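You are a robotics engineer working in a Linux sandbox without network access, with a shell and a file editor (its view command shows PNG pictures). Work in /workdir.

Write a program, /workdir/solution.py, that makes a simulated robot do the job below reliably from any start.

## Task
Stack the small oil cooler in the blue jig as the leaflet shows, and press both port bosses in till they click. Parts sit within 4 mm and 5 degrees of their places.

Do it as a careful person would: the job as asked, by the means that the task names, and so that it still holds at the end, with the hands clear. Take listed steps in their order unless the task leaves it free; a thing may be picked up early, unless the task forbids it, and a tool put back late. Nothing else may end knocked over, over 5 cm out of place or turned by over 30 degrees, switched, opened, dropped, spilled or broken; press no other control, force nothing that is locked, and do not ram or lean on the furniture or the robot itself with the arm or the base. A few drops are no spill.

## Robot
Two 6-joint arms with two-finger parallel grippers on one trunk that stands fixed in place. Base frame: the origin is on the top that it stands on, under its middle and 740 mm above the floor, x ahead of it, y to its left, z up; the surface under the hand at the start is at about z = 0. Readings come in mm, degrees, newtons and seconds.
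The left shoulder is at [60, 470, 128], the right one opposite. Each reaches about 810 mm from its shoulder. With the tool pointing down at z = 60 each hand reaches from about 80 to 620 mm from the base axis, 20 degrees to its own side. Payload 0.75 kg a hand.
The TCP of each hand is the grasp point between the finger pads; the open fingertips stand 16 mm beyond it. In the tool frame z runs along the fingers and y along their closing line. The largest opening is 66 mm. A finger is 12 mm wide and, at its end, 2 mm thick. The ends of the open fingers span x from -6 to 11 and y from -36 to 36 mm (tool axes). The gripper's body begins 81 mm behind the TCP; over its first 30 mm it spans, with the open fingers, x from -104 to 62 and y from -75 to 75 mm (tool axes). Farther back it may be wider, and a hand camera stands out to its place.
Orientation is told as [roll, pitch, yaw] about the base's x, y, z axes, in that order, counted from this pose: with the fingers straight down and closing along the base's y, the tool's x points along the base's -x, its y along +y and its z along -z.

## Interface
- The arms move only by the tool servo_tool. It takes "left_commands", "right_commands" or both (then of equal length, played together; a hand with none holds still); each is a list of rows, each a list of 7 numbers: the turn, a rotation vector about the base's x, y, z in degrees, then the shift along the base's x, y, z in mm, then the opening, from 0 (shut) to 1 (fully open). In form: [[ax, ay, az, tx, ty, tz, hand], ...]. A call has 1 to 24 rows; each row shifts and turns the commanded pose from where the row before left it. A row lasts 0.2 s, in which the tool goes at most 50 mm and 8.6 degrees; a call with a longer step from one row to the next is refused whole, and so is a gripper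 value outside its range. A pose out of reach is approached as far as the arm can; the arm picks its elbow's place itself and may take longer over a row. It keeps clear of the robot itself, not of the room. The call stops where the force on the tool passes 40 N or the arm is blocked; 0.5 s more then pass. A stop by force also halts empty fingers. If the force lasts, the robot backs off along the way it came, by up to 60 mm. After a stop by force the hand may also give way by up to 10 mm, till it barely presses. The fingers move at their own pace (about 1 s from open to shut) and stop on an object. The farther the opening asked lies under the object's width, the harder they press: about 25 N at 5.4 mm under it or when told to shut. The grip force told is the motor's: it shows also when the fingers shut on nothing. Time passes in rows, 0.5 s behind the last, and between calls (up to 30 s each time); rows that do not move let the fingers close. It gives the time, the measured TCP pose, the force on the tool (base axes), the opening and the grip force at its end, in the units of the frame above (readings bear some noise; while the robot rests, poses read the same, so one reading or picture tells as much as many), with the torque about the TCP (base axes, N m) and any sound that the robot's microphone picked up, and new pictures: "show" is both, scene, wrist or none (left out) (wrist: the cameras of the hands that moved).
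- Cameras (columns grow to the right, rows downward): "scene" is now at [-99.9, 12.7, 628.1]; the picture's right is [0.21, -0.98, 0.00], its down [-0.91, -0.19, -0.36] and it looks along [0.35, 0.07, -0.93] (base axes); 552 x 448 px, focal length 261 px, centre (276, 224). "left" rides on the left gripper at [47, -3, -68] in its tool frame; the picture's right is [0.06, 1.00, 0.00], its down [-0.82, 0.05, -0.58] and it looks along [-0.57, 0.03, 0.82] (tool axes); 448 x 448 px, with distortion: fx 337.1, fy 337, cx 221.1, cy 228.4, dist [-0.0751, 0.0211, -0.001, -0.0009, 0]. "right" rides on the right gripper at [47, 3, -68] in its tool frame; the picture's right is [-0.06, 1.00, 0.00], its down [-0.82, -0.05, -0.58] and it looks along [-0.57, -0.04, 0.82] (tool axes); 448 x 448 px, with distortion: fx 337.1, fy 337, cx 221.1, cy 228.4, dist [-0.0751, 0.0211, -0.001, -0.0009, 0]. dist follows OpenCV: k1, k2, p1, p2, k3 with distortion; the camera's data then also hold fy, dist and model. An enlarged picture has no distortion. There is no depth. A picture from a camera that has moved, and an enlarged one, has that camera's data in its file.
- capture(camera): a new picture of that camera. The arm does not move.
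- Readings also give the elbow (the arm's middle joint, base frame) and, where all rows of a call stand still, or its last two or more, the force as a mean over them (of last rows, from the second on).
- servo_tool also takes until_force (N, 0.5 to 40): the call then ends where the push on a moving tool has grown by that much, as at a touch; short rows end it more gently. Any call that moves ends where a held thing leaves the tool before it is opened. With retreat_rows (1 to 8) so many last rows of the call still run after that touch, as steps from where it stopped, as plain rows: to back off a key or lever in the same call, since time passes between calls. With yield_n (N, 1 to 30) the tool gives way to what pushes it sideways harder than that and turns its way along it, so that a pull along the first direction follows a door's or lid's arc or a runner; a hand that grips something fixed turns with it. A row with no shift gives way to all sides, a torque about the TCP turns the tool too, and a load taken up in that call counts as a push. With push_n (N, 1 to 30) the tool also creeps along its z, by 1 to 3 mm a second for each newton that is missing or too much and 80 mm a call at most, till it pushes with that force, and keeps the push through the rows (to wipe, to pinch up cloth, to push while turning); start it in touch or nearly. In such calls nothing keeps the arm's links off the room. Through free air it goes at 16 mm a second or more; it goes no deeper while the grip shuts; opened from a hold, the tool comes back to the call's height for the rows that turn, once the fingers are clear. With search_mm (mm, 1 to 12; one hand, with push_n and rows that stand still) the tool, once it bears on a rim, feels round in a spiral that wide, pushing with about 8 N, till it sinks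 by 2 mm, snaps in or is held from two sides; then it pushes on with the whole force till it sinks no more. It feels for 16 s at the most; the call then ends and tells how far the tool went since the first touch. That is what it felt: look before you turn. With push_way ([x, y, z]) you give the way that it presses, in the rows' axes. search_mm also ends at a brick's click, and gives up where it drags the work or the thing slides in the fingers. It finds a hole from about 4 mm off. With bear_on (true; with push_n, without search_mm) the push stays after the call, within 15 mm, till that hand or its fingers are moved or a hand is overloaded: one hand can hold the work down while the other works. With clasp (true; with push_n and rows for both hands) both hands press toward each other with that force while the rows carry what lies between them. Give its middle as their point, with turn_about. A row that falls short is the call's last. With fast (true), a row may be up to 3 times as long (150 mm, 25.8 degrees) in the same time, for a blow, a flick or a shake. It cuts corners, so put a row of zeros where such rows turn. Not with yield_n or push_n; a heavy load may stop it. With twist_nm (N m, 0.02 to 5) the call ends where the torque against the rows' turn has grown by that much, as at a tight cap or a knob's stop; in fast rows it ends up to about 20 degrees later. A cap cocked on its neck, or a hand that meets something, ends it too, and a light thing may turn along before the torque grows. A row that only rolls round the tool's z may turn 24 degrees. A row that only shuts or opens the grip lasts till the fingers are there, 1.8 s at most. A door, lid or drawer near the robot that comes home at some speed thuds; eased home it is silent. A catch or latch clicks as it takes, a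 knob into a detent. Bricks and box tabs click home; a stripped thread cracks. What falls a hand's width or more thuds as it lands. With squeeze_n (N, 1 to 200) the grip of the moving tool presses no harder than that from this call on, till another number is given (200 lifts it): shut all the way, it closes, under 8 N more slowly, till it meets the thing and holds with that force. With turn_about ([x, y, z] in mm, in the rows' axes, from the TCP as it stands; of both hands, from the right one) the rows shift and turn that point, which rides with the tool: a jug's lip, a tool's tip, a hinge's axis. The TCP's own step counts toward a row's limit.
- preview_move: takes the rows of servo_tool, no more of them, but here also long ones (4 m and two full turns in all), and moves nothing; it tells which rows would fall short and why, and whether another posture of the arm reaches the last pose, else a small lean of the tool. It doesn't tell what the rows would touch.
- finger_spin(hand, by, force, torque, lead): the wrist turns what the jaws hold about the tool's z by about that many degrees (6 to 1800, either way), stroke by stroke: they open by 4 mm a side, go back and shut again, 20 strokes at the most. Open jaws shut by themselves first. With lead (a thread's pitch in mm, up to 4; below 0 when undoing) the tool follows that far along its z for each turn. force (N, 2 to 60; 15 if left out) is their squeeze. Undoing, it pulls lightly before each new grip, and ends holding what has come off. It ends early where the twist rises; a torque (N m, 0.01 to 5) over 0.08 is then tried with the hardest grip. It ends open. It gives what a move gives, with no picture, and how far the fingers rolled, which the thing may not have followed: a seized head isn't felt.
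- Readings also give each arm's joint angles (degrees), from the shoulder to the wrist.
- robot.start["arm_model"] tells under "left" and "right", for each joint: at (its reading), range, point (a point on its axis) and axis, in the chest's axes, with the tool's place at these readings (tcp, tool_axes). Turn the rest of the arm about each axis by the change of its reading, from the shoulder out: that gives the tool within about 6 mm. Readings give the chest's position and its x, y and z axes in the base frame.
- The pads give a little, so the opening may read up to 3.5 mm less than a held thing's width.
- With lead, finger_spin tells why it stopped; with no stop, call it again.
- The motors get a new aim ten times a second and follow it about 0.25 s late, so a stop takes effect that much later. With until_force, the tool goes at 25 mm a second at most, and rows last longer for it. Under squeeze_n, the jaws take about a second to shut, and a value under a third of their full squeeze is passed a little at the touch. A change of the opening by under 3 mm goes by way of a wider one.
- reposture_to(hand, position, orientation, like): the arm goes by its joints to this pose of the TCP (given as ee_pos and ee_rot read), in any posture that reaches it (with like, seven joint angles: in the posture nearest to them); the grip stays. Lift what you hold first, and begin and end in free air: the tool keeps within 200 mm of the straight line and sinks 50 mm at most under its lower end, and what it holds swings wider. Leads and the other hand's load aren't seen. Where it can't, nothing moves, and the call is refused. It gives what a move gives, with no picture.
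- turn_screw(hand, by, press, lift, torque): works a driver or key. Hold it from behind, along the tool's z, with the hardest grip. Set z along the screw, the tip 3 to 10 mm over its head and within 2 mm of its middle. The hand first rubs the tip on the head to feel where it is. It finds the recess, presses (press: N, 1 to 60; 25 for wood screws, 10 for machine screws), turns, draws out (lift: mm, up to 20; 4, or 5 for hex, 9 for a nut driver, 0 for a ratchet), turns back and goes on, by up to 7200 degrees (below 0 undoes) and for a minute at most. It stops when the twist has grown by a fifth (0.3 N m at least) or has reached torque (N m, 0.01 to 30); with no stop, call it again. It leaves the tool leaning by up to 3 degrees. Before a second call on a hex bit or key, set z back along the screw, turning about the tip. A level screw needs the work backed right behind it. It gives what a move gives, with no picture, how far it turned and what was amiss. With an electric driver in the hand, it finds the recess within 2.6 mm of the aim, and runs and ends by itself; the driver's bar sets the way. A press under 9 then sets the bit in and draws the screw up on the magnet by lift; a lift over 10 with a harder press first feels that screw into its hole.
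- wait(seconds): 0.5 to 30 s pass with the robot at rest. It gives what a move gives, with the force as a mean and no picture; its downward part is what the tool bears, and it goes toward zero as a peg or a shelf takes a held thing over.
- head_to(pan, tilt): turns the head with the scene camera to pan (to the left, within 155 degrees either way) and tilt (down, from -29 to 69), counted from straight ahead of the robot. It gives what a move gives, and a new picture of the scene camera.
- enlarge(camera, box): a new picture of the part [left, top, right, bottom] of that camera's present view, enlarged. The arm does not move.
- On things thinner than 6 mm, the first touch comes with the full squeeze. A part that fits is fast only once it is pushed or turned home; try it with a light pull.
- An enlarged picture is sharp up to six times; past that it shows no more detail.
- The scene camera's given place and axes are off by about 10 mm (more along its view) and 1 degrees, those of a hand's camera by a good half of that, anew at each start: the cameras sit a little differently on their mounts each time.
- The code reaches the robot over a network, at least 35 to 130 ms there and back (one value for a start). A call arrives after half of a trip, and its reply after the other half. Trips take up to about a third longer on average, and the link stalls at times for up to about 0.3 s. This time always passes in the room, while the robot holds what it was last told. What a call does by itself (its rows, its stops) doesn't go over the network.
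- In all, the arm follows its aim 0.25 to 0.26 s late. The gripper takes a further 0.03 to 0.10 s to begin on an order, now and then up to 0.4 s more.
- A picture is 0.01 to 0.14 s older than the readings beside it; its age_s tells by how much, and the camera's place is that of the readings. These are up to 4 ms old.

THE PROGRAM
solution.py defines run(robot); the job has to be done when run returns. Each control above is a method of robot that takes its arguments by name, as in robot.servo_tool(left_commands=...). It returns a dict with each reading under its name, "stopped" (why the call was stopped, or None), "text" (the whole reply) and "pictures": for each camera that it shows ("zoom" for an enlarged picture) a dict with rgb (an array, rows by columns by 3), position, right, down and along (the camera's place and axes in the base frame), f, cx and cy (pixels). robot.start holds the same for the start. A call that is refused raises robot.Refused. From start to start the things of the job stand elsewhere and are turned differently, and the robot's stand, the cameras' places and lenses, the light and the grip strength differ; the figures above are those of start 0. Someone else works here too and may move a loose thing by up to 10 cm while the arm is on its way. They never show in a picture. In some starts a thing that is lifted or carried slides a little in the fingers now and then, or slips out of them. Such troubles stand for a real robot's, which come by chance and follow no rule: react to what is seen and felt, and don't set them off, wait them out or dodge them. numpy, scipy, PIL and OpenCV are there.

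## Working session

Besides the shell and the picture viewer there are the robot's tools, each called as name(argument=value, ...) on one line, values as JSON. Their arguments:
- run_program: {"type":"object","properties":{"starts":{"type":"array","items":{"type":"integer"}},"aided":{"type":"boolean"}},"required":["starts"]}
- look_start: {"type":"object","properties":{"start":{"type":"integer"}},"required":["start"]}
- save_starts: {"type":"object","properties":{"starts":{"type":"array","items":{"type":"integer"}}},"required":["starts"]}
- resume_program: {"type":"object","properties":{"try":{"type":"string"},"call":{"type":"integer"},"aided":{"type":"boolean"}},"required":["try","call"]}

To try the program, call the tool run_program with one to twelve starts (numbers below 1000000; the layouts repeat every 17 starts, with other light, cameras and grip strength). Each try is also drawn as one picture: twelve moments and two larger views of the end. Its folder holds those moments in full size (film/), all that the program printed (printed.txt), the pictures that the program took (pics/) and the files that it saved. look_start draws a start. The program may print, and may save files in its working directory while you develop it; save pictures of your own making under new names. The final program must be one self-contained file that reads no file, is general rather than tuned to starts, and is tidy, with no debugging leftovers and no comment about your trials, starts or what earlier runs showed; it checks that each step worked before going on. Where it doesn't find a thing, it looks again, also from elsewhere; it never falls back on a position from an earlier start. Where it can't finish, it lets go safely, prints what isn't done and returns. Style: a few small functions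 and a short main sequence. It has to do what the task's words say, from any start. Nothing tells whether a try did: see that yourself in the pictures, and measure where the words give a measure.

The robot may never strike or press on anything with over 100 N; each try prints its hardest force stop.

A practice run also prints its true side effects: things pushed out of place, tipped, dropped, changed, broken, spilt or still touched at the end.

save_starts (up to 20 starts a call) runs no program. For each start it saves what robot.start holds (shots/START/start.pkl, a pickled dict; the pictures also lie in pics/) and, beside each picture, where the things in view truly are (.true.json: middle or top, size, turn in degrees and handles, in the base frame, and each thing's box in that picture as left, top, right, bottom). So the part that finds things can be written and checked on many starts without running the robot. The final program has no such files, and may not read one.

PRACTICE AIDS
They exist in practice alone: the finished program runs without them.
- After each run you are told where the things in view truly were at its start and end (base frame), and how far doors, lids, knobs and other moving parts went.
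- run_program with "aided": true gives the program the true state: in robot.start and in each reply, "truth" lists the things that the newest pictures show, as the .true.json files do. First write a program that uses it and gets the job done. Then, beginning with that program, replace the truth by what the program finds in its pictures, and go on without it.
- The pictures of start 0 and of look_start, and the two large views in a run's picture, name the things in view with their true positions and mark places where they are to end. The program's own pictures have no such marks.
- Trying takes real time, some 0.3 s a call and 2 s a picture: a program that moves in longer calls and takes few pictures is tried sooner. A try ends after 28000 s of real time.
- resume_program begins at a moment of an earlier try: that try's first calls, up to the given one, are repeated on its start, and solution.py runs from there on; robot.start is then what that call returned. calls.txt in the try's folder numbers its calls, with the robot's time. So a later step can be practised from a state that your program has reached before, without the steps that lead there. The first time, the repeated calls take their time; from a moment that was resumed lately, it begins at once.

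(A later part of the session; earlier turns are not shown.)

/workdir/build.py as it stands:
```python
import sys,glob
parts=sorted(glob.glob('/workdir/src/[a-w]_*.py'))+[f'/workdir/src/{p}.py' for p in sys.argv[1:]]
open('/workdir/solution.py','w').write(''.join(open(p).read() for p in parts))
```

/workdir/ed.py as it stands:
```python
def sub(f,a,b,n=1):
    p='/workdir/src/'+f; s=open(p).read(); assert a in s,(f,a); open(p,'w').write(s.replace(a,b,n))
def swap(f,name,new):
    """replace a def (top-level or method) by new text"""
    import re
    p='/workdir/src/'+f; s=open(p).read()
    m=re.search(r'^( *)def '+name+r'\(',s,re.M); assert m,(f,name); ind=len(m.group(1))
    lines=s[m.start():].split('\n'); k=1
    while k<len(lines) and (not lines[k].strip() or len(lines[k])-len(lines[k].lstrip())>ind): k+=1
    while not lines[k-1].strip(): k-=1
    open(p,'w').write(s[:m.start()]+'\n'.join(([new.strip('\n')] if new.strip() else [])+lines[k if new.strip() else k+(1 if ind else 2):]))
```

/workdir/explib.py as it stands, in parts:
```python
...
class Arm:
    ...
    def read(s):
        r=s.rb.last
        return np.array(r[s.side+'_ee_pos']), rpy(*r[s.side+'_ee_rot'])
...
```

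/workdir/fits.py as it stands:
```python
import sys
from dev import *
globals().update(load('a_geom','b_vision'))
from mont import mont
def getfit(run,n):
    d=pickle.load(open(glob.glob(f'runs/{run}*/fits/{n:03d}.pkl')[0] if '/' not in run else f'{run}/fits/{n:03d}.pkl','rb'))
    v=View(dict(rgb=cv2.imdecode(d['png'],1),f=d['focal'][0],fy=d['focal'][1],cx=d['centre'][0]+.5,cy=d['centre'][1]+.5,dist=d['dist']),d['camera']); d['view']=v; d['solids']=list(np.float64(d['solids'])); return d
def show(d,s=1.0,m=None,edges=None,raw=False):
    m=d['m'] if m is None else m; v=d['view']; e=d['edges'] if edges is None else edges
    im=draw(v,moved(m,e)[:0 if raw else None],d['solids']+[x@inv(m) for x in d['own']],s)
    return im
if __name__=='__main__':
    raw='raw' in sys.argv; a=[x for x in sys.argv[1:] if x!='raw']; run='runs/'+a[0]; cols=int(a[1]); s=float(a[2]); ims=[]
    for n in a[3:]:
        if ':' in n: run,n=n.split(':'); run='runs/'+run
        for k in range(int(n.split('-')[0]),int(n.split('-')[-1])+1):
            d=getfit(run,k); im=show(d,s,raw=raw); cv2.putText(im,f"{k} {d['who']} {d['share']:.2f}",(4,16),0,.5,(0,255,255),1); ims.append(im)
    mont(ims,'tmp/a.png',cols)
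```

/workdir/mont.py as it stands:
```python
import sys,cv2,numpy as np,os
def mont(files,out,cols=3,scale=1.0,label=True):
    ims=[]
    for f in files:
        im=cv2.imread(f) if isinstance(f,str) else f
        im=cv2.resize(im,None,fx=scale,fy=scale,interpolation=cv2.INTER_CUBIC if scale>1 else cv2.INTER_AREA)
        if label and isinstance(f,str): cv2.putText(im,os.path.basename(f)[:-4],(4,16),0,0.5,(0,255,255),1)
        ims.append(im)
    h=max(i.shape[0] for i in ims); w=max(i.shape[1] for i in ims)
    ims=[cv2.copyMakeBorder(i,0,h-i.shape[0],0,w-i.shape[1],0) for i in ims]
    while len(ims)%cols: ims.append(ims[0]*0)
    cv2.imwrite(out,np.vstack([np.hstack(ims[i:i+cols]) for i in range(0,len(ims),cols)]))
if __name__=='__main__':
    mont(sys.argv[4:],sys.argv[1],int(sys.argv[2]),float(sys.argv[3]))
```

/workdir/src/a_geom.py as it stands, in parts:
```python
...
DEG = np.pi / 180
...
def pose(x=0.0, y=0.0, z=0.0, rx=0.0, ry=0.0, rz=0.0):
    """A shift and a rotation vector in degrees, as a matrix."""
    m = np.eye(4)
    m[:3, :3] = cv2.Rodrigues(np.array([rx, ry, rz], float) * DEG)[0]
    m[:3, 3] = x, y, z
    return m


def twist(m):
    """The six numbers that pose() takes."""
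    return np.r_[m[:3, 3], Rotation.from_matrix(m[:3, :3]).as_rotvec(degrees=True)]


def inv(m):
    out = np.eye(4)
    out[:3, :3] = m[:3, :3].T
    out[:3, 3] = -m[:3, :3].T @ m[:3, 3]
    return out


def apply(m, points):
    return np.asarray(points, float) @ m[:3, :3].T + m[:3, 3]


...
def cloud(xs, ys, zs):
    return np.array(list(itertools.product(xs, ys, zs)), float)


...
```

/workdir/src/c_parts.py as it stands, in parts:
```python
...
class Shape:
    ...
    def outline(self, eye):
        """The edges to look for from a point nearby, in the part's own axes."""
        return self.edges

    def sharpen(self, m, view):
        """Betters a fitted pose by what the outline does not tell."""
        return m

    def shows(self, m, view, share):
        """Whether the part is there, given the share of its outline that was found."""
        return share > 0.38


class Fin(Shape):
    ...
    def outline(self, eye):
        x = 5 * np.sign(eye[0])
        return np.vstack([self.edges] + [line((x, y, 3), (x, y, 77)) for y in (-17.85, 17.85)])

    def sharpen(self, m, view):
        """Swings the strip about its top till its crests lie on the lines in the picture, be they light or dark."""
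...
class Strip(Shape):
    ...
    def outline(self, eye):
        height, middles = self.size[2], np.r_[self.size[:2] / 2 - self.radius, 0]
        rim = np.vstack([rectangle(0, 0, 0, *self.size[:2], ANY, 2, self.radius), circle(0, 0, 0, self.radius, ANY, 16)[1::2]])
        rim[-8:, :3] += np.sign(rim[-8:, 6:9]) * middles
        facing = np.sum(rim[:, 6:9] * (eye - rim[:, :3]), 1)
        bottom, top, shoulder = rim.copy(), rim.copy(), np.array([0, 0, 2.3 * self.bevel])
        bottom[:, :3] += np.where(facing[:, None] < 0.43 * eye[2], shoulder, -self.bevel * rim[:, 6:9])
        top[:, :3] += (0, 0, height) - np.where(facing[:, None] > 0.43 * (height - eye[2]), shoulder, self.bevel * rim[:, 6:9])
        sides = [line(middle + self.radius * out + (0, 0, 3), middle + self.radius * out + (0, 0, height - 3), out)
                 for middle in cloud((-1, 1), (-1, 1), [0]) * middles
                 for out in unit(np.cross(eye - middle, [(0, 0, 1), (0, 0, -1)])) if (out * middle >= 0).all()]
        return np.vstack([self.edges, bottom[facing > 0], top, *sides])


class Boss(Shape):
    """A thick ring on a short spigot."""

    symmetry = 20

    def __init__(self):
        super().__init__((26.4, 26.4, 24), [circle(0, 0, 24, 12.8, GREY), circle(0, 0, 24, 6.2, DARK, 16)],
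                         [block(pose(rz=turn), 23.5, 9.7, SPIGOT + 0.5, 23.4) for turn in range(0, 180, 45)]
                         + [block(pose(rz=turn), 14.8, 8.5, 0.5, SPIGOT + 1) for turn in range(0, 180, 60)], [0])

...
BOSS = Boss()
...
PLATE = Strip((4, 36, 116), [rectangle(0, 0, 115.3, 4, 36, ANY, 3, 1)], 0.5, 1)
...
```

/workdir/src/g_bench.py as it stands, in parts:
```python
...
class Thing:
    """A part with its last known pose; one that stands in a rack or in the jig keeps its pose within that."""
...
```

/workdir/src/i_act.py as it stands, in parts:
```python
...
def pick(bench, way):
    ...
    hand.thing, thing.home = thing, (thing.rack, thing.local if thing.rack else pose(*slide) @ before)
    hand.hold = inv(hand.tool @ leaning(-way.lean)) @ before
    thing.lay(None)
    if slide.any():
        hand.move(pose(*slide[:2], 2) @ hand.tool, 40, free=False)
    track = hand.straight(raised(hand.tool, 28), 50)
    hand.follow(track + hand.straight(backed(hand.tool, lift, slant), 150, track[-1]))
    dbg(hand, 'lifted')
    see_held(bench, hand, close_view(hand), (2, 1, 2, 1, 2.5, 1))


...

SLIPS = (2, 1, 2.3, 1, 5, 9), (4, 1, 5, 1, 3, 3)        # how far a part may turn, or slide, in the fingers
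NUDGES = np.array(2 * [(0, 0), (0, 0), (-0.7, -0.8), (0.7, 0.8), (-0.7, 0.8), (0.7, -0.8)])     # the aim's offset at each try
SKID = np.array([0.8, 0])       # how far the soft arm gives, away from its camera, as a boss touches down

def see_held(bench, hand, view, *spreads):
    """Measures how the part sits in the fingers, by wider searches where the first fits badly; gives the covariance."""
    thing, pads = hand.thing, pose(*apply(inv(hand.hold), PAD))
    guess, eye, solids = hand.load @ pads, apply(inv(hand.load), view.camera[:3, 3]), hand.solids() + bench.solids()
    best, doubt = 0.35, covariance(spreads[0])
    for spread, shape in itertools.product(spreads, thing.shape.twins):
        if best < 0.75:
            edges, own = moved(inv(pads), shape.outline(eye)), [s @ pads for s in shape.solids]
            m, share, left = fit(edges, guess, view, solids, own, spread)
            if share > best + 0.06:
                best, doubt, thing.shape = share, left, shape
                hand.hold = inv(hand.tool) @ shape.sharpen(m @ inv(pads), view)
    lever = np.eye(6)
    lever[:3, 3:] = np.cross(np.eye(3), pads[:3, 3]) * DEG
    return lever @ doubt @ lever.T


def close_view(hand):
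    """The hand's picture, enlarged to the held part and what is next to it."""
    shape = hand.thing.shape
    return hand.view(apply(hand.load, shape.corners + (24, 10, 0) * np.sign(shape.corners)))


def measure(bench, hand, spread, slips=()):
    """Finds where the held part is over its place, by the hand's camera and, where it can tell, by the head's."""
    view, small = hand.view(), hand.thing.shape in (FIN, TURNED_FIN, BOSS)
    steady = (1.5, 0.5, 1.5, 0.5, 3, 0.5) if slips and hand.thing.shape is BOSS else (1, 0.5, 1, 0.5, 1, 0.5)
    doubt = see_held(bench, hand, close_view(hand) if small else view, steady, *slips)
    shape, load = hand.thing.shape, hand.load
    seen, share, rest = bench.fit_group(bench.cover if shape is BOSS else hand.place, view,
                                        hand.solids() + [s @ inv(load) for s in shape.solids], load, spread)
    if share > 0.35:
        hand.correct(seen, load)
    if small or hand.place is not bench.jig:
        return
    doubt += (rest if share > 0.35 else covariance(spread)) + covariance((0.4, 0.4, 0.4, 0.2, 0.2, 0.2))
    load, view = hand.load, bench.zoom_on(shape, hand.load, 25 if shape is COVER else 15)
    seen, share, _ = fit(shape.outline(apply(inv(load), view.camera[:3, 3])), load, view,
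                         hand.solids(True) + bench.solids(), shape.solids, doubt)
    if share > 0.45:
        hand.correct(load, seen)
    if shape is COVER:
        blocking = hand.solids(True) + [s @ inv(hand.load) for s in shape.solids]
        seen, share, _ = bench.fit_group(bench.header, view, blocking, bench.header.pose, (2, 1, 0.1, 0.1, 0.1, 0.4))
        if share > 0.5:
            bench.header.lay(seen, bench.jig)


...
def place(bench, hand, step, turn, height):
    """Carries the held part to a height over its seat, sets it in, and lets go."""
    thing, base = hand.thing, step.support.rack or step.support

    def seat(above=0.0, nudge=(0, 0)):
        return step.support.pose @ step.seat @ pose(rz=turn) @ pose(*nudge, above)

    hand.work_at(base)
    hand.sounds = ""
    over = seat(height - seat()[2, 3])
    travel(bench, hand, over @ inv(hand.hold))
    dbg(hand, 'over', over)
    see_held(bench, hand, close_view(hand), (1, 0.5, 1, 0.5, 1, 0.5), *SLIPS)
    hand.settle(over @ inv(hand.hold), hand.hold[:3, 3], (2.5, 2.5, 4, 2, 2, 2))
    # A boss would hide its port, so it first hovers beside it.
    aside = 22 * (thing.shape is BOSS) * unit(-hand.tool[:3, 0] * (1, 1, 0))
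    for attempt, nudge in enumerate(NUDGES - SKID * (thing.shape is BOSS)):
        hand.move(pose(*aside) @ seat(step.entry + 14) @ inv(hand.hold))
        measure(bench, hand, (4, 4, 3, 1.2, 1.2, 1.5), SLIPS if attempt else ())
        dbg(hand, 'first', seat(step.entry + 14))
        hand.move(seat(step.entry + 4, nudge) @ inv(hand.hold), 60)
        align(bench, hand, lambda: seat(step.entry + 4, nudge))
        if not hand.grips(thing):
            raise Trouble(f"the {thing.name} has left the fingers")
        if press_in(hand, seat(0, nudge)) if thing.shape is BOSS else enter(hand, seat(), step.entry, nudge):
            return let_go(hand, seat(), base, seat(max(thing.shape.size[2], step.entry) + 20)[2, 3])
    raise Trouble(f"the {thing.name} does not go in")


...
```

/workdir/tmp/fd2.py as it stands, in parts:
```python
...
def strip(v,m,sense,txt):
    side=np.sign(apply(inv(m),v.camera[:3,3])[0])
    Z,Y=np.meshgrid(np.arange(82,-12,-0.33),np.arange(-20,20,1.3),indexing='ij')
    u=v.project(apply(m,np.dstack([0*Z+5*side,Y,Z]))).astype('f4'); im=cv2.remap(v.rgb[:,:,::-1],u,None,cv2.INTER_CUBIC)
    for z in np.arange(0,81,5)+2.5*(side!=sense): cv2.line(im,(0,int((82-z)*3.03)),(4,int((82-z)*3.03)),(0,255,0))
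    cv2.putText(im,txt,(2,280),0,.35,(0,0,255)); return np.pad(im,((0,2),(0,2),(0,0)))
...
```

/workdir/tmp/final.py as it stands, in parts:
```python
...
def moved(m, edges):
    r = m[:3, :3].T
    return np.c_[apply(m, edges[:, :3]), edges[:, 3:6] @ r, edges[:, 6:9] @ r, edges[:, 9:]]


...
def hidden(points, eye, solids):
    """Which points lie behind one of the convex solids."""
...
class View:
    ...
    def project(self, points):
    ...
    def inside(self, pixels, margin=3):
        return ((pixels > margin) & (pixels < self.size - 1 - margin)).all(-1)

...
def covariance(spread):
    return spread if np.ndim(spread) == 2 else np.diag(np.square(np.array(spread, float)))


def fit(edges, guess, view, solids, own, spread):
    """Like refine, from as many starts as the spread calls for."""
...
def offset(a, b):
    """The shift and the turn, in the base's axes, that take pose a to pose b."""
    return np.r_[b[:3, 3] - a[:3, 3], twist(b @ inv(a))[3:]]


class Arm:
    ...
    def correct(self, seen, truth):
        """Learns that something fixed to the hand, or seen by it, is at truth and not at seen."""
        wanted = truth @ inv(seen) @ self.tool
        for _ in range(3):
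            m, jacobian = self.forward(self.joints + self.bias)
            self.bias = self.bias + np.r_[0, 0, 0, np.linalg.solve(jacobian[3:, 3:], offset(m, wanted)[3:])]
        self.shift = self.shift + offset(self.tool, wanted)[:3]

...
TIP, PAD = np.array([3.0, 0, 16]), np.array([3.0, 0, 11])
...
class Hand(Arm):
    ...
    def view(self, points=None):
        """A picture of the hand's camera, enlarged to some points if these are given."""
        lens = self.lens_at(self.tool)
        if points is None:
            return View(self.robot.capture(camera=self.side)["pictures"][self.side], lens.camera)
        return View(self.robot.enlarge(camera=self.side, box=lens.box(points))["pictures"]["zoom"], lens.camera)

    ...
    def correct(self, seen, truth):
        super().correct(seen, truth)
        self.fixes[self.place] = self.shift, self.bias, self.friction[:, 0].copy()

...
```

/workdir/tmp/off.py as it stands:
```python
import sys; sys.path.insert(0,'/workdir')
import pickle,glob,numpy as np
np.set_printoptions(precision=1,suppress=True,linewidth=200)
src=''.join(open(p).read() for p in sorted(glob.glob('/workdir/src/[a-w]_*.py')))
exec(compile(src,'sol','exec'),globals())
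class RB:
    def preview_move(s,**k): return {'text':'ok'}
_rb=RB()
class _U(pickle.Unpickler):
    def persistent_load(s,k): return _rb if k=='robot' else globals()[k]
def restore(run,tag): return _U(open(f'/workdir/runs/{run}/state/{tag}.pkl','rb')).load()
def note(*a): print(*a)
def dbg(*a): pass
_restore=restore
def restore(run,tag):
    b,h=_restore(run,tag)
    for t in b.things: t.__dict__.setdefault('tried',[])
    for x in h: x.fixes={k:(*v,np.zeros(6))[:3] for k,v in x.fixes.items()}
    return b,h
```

```bash
cd /workdir && cat > tmp/mt.py <<'E'
import glob,re,sys,numpy as np
num=lambda s:[float(x) for x in re.findall(r'-?\d+\.?\d*(?:e-?\d+)?',s)]
n=0;T=[]
for log in sorted(sum((glob.glob(f'runs/{r}_start*/log.txt') for r in sys.argv[1:]),[])):
    L=[l for l in open(log) if 'scan' not in l]; name=''
    for i,l in enumerate(L):
        if ' == ' in l: name=' '.join(l.split()[2:6]); k=i
        if ' measure ' in l:
            v=num(l.split('measure')[1]); n+=1
            if v[0]>.45:
                T.append(np.abs(v[4:7]).max())
                if T[-1]>1.8:
                    e=[j for j in range(i,len(L)) if 'placed' in L[j] or 'trouble' in L[j]][0]
                    print(log.split('/')[1],name,l[:120].strip(),'lowered',sum('lowered 8' in x for x in L[k:e]))
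print(n,np.percentile(T,[50,90,99]))
E
python3 tmp/mt.py 039 040 042 044 046 | cut -c1-170; grep -v scan runs/046_start114/log.txt | awk '/== tube 6/{p=1} p' | head -32 | cut -c1-150; grep -n -E "see_held.*[ -]1[0-9]\.[0-9]\] " runs/04[0246]*/log.txt | head -20 | cut -c1-150
```

```text
039_start53 side plate 1 right 321   fit095 measure 0.49 [ 0.6  1.2 -0.5 -0.8  1.9  0.1] [0.6 0.6 1.2 0.5 0.4 0.6] lowered 1
046_start116 side plate 1 right 357   fit139 measure 0.62 [-0.2  2.3 -1.3  0.2  3.5 -5.9] [0.5 0.7 1.2 0.5 0.3 0.7] lowered 9
1430 [0.1 0.4 0.8]
257 == tube 6 left 0.0 [ 0.  0. 76.] 0 180 152.0
261   fit082 fit_group 0.55 [-4.9 -5.1  0.6  0.2  1.6  0.1] [0.5 0.5 1.2 0.3 0.3 0.2]
265 gripped t 404.3 gap 34.4 F [0.7, -0.2, 0.1] fix [  5.2 -14.7   4.8] [-3.7  2.7 -1. ] 
266 lifted t 407.3 gap 34.4 F [-1.8, -0.3, -4.1] fix [  5.2 -14.7   4.8] [-3.7  2.7 -1. ] 
267   fit083 see_held 0.41 [ 3.9 -0.5 -1.5  0.8  0.5 -0.1] [0.7 0.4 0.9 0.5 0.6 0.9]
269 over t 412.8 gap 34.4 F [-1.4, 6.1, -4.2] err [ 3.2  1.   1.2 -0.1  0.  -0.5] fix [ 3.8 -1.1 -2.3] [-1.   2.1 -2. ] 
270   fit084 see_held 0.39 [ 2.2  0.3  0.7  0.1 -0.5 -0. ] [0.5 0.3 0.7 0.4 0.4 0.5]
270   fit085 see_held 0.45 [ 2.6  0.8  0.3 -0.4 -0.4 -1. ] [0.9 0.3 1.3 0.4 0.7 2. ]
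270   fit086 see_held 0.68 [ 5.3  0.2  4.8  0.1  2.5 -0.7] [0.4 0.2 0.4 0.3 0.4 1.2]
273   fit087 see_held 0.71 [-0.   0.  -0.   0.   0.1 -0. ] [0.4 0.2 0.4 0.3 0.4 0.5]
273   fit088 fit_group 0.59 [-0.1 -0.1 -0.  -0.1  0.2 -0.4] [0.4 0.4 0.4 0.4 0.5 0.6]
274   fit089 measure 0.65 [-0.3  0.1  0.1 -0.   0.  -0.1] [0.6 0.7 0.7 0.5 0.6 0.7]
274 first t 417.4 gap 34.4 F [2.0, -1.3, 0.2] err [-3.7  0.4  2.3  0.3 -0.3  0.3] fix [ 3.7 -0.1 -2.2] [-1.   1.9 -1.7] 
277   fit090 see_held 0.72 [-0.  0.  0.  0.  0. -0.] [0.4 0.2 0.4 0.3 0.3 0.5]
277   fit091 fit_group 0.58 [-0.   0.2 -0.2  0.  -0.1 -0. ] [0.3 0.3 0.3 0.2 0.3 0.3]
278   fit092 measure 0.89 [-0.2  0.1  0.1  0.   0.  -0. ] [0.6 0.6 0.6 0.4 0.5 0.6]
278 hover t 421.8 gap 34.4 F [-0.6, 2.4, -1.3] err [-0.4  0.1 -0.3  0.1  0.2 -0.1] fix [ 3.6 -0.9 -1.9] [-1.   2.1 -1.7] 
279 lowered 8.0 t 424.6 gap 34.4 F [0.3, 0.4, 1.1] err [ 0.5  0.2  9.2 -0.  -0.2 -0. ] fix [ 3.6 -0.9 -1.9] [-1.   2.1 -1.7] 
280 lowered -2 t 426.6 gap 34.4 F [0.8, 0.4, -0.2] err [ 0.9  0.  -0.1  0.1 -0.3  0.2] fix [ 3.6 -0.9 -1.9] [-1.   2.1 -1.7] 
285   fit093 shows 0.8 [-0.2 -0.1 -0.  -0.   0.1  0.6] [0.7 1.1 0.5 0.5 0.4 0.7]
285 tube 6 placed 1 [-0.2 -0.1 -0.  -0.   0.1  0.6]
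285 checkpoint 7
287 == side plate 1 left 20.0 [ 0.  0. 91.] 0 180 152.0
291   fit094 fit_group 0.65 [7.5 5.6 4.1 0.7 0.4 0.2] [1.5 0.6 1.6 0.6 1.  1.6]
295 gripped t 449.3 gap 34.9 F [1.2, -0.5, 0.5] fix [ 4.  -5.5  0.3] [-2.9  3.2 -1.3] 
296 lifted t 452.4 gap 34.9 F [-1.4, 0.0, -1.8] fix [ 4.  -5.5  0.3] [-2.9  3.2 -1.3] 
297   fit095 see_held 0.65 [ 2.   0.3 -0.5 -0.   3.6 -0.2] [0.8 0.2 0.5 0.3 0.5 0.9]
299 over t 457.1 gap 34.9 F [-0.8, 1.9, -0.6] err [ 3.8  1.2 -2.  -0.1  0.1  0.3] fix [ 3.6 -0.9 -1.9] [-1.   2.1 -1.7] 
300   fit096 see_held 0.69 [ 0.3  0.  -0.1  0.1  0.2 -0. ] [0.6 0.2 0.4 0.2 0.4 0.5]
300   fit097 see_held 0.69 [ 0.4  0.1 -0.2  0.1  0.4 -0.5] [0.7 0.3 0.5 0.3 0.4 1.7]
300   fit098 see_held 0.69 [ 0.5  0.1 -0.2  0.1  0.4 -0.4] [0.8 0.3 0.5 0.3 0.5 1.5]
304   fit099 see_held 0.52 [ 0.2  0.  -0.1  0.   0.  -0. ] [0.7 0.2 0.4 0.4 0.9 0.5]
runs/040_start67/log.txt:135:210   fit067 see_held 0.79 [-0.9 -0.9  0.2 -0.1  0.9 11.8] [0.6 0.2 0.4 0.3 0.4 1.5]
runs/042_start89/log.txt:172:277   fit094 see_held 0.77 [ -0.9   1.    0.1   0.7   2.8 -10.6] [0.6 0.2 0.4 0.3 0.5 1.7]
runs/042_start91/log.txt:119:199   fit060 see_held 0.71 [ -0.5   1.1  -0.3   0.1   1.5 -11.3] [0.7 0.2 0.5 0.3 0.6 1.6]
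runs/042_start93/log.txt:170:286   fit080 see_held 0.8 [  0.    0.2  -0.6  -0.3  -0.  -10.1] [0.5 0.2 0.6 0.3 0.4 1.2]
runs/044_start101/log.txt:88:142   fit046 see_held 0.75 [ -0.9   0.7   0.9   0.2   4.9 -10.6] [0.8 0.3 0.2 0.3 0.6 2. ]
runs/044_start104/log.txt:87:139   fit045 see_held 0.7 [ -1.5   0.8   1.5  -0.    6.1 -12.5] [1.1 0.3 0.3 0.3 0.8 2.4]
runs/044_start96/log.txt:73:116   fit035 see_held 0.73 [ -0.3   0.4  -0.5   0.2   0.  -12.7] [0.7 0.2 0.5 0.3 0.5 1.6]
runs/044_start96/log.txt:74:116   fit036 see_held 0.73 [ -0.2   0.3  -0.5   0.2  -0.  -10.1] [0.7 0.2 0.5 0.3 0.6 1.4]
runs/046_start106/log.txt:105:174   fit054 see_held 0.75 [ -1.1   0.9   0.9   0.1   4.2 -11.8] [1.  0.2 0.3 0.3 0.7 2.5]
runs/046_start108/log.txt:151:232   fit079 see_held 0.74 [ -1.1   1.    0.4  -0.4   4.  -10.9] [0.8 0.2 0.4 0.3 0.6 1.8]
runs/046_start116/log.txt:179:286   fit091 see_held 0.5 [-0.9 -0.5 -1.5  0.   1.2 10.1] [1.  0.2 0.5 0.3 0.9 2.6]
runs/046_start116/log.txt:229:343   fit128 see_held 0.63 [ -0.1   0.6   0.3  -0.8   2.1 -10.8] [1.3 0.4 0.2 0.4 1.2 2.6]
```

```bash
cd /workdir && grep -v scan runs/046_start114/log.txt | grep -A3 -E '== (tube|side)' | grep -E '==|fit_group|visit|gripped' | cut -c1-150; N=$(grep -v scan runs/046_start114/log.txt | grep -A1 -E '== (tube|side)' | grep -o 'fit[0-9][0-9]*' | sed 's/fit0*//' | tail -6 | tr '\n' ' '); python3 fits.py 046_start114 3 1 $N; for r in 040 042 044 046; do grep -h -v scan runs/${r}_*/log.txt | grep -B1 gripped | grep fit_group | awk '{print $4}'; done | sort | head -40 | tr '\n' ' '
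```

```text
98 == tube 1 left 10.0 [ 0.  0. 76.] 0 180 58.0
104   fit020 visit 0.79 [ 2.9  1.7 -0.5 -0.1 -0.3  0.2] 
104   fit021 fit_group 0.67 [-0.3 -0.2  0.3  0.  -0.1 -0.2] [0.2 0.3 0.8 0.3 0.4 0.2]
108   fit022 fit_group 0.56 [ 0.2  0.4  0.4  0.2 -1.4  0.2] [0.3 0.2 0.7 0.3 0.7 0.4]
136 == tube 2 left 10.0 [ 0.  0. 76.] 0 180 152.0
140   fit034 fit_group 0.66 [-0.  -0.8 -0.4 -0.  -1.3 -0.1] [0.3 0.2 0.7 0.3 0.5 0.3]
144 gripped t 223.8 gap 34.3 F [-1.2, -0.1, -0.1] fix [  2.6 -11.   -0.1] [-3.3  3.3 -0.6] 
166 == tube 3 left 10.0 [ 0.  0. 76.] 0 180 152.0
170   fit046 fit_group 0.72 [ 0.6 -1.7 -1.3 -0.4  0.5 -0. ] [0.3 0.2 0.7 0.3 0.4 0.2]
174 gripped t 268.2 gap 34.5 F [-0.8, 1.8, 0.2] fix [ 3.1 -8.4  0.8] [-3.   2.8 -0.7] 
195 == tube 4 left 0.0 [ 0.  0. 76.] 0 180 152.0
199   fit058 fit_group 0.57 [ 1.1  1.2 -3.6  0.  -1.4  0. ] [0.2 0.3 0.6 0.3 0.3 0.2]
204 gripped t 312.2 gap 34.5 F [-0.2, 0.6, 0.2] fix [  1.3 -12.8   4.3] [-4.2  3.4 -0.5] 
228 == tube 5 left 0.0 [ 0.  0. 76.] 0 180 152.0
232   fit070 fit_group 0.53 [ 0.4 -2.1 -1.  -0.9 -0.8  0.3] [0.2 0.3 0.6 0.3 0.2 0.2]
236 gripped t 360.1 gap 34.4 F [0.4, -1.1, 1.0] fix [ -0.8 -15.4   5.3] [-5.3  2.8 -0.5] 
257 == tube 6 left 0.0 [ 0.  0. 76.] 0 180 152.0
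261   fit082 fit_group 0.55 [-4.9 -5.1  0.6  0.2  1.6  0.1] [0.5 0.5 1.2 0.3 0.3 0.2]
265 gripped t 404.3 gap 34.4 F [0.7, -0.2, 0.1] fix [  5.2 -14.7   4.8] [-3.7  2.7 -1. ] 
287 == side plate 1 left 20.0 [ 0.  0. 91.] 0 180 152.0
291   fit094 fit_group 0.65 [7.5 5.6 4.1 0.7 0.4 0.2] [1.5 0.6 1.6 0.6 1.  1.6]
295 gripped t 449.3 gap 34.9 F [1.2, -0.5, 0.5] fix [ 4.  -5.5  0.3] [-2.9  3.2 -1.3] 
321 == side plate 2 left 0.0 [ 0.  0. 76.] 0 180 152.0
325   fit106 fit_group 0.56 [-3.9 -6.7 -1.1 -0.1  1.6 -0.2] [0.8 0.5 1.5 0.4 0.4 0.2]
329 gripped t 498.1 gap 34.7 F [-0.4, -0.5, -0.2] fix [10.5 -4.   1.6] [-1.3  3.  -1.4] 
0.39 0.52 0.53 0.53 0.54 0.55 0.55 0.55 0.55 0.56 0.56 0.56 0.56 0.57 0.57 0.57 0.57 0.57 0.58 0.59 0.59 0.59 0.59 0.59 0.6 0.6 0.6 0.6 0.6 0.6 0.6 0.6 0.6 0.61 0.61 0.61 0.61 0.61 0.61 0.61 
```

View /workdir/tmp/a.png

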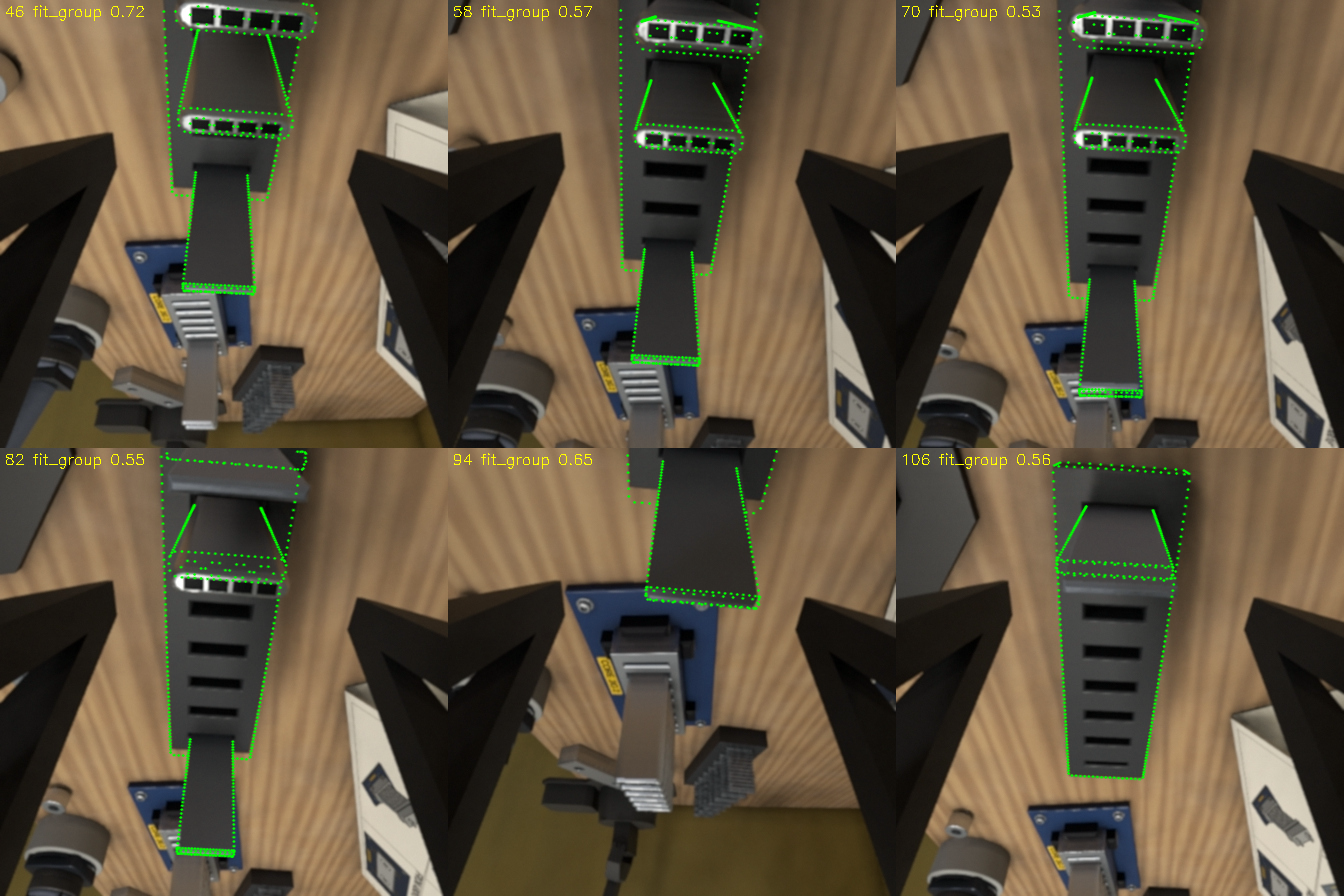

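```bash
cd /workdir && cat > tmp/e.py <<'E'
from ed import *
sub('c_parts.py','''    def sharpen(self, m, view):
        """Betters a fitted pose by what the outline does not tell."""
        return m
''','''    def sharpen(self, m, view):
        """Betters a fitted pose by what the outline does not tell."""
        return m

    def belied(self, m, view, solids):
        """Whether what shows within the outline speaks against a fitted pose."""
        return False
''')
sub('c_parts.py','''        return np.vstack([self.edges, bottom[facing > 0], top, *sides])
''','''        return np.vstack([self.edges, bottom[facing > 0], top, *sides])

    def belied(self, m, view, solids):
        """Its face is plain, so no edge may run across that."""
        eye = view.camera[:3, 3]
        face = apply(m, cloud([np.sign(apply(inv(m), eye)[0]) * self.size[0] / 2], (-6, 0, 6), np.arange(5, 111, 0.5)))
        pixels = view.project(face).astype("f4").reshape(3, -1, 2)
        seen = view.inside(pixels) & ~hidden(face, eye, solids).reshape(3, -1)
        colours = cv2.remap(cv2.GaussianBlur(view.lab, (0, 0), 1), pixels, None, cv2.INTER_LINEAR)
        steps = np.linalg.norm(colours[:, 4:] - colours[:, :-4], axis=2) * seen[:, 4:] * seen[:, :-4]
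        return np.median(steps.max(1)) > 15
''')
sub('i_act.py','''    see_held(bench, hand, close_view(hand), (2, 1, 2, 1, 2.5, 1))''','''    see_held(bench, hand, close_view(hand), GRIPPED, SUNK)''')
sub('i_act.py','''SLIPS = (2, 1, 2.3, 1, 5, 9), (4, 1, 5, 1, 3, 3)        # how far a part may turn, or slide, in the fingers
''','''# How far a part may shift and turn in the fingers; only a strip is long enough to be held still once it has sunk.
STEADY, ROCKED, GRIPPED = (1, 0.5, 1, 0.5, 1, 0.5), (1.5, 0.5, 1.5, 0.5, 3, 0.5), (2, 1, 2, 1, 2.5, 1)
SLIPS = TURNED, SLID, SUNK = (2, 1, 2.3, 1, 5, 9), (4, 1, 5, 1, 3, 3), (3, 1, 5, 1, 3, 3)
''')
swap('i_act.py','see_held','''
def see_held(bench, hand, view, *spreads):
    """Measures how the part sits in the fingers, by wider searches where the first fits badly; gives the covariance."""
    thing, pads = hand.thing, pose(*apply(inv(hand.hold), PAD))
    guess, eye, solids = hand.load @ pads, apply(inv(hand.load), view.camera[:3, 3]), hand.solids() + bench.solids()
    best, lead, doubt = 0.35, 0.06, covariance(spreads[0])
    for spread, shape in itertools.product(spreads, thing.shape.twins):
        if best < 0.75 and (spread != SUNK or isinstance(shape, Strip)):
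            edges, own = moved(inv(pads), shape.outline(eye)), [s @ pads for s in shape.solids]
            m, share, left = fit(edges, guess @ pose(z=-16 * (spread == SUNK)), view, solids, own, spread)
            share -= 0.1 * shape.belied(m @ inv(pads), view, solids)
            if share > best + lead:
                best, doubt, thing.shape = share, left, shape
                lead = 0 if spread in SLIPS and isinstance(shape, Strip) else 0.06
                hand.hold = inv(hand.tool) @ shape.sharpen(m @ inv(pads), view)
    lever = np.eye(6)
    lever[:3, 3:] = np.cross(np.eye(3), pads[:3, 3]) * DEG
    return lever @ doubt @ lever.T
''')
sub('i_act.py','''    steady = (1.5, 0.5, 1.5, 0.5, 3, 0.5) if slips and hand.thing.shape is BOSS else (1, 0.5, 1, 0.5, 1, 0.5)
    doubt = see_held(bench, hand, close_view(hand) if small else view, steady, *slips)
''','''    least = ROCKED if slips and hand.thing.shape is BOSS else STEADY
    doubt = see_held(bench, hand, close_view(hand) if small else view, least, *slips)
''')
sub('i_act.py','close_view(hand), (1, 0.5, 1, 0.5, 1, 0.5), *SLIPS)','close_view(hand), STEADY, *SLIPS)')
sub('i_act.py','''    if share > 0.45:
        hand.correct(load, seen)
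''','''    if share > 0.45 and abs(offset(load, seen)[3:]).max() > 3:      # so large a turn can only be one in the fingers
        hand.hold = inv(hand.tool) @ seen
    elif share > 0.45:
        hand.correct(load, seen)
''')
E
PYTHONPATH=. python3 tmp/e.py; grep -n "def cloud" -A4 src/a_geom.py; cat > tmp/v5.py <<'E'
import sys,re,os; sys.path.insert(0,'/workdir')
exec(open('/workdir/tmp/off.py').read())
import fits as F
class O: pass
for n in (89,90,93):
    d=F.getfit('046_start116',n); v=d['view']; v.__class__=View
    o=np.array(d['own'][0]); t=(o[:,3]-PLATE.solids[0][:,3])[[0,2,4]]; g=d['guess']@pose(*-t)
    tool=d['guess']@pose(*-PAD)
    class H:
        thing=Thing('p',PLATE); hold=inv(tool)@g
        load=property(lambda s: s.tool@s.hold)
        def solids(s): return []
    h=H(); h.tool=tool; b=O(); b.solids=lambda: d['solids']
    see_held(b,h,v,*((GRIPPED,SUNK) if n==89 else (STEADY,*SLIPS))); print(twist(inv(d['guess'])@h.load@pose(*t)))
E
python3 tmp/v5.py
```

```text
56:def cloud(xs, ys, zs):
57-    return np.array(list(itertools.product(xs, ys, zs)), float)
58-
59-
60-def raised(m, height):
[  0.59  -0.55 -14.88  -0.52  -0.44  -0.22]
[  0.31   0.01 -14.74  -0.06  -0.06  -0.63]
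[ 0.19  0.04 -8.34 -0.04 -0.1  -1.04]
```

```bash
cd /workdir && python3 build.py x_dbg
```

```text
(no output)
```

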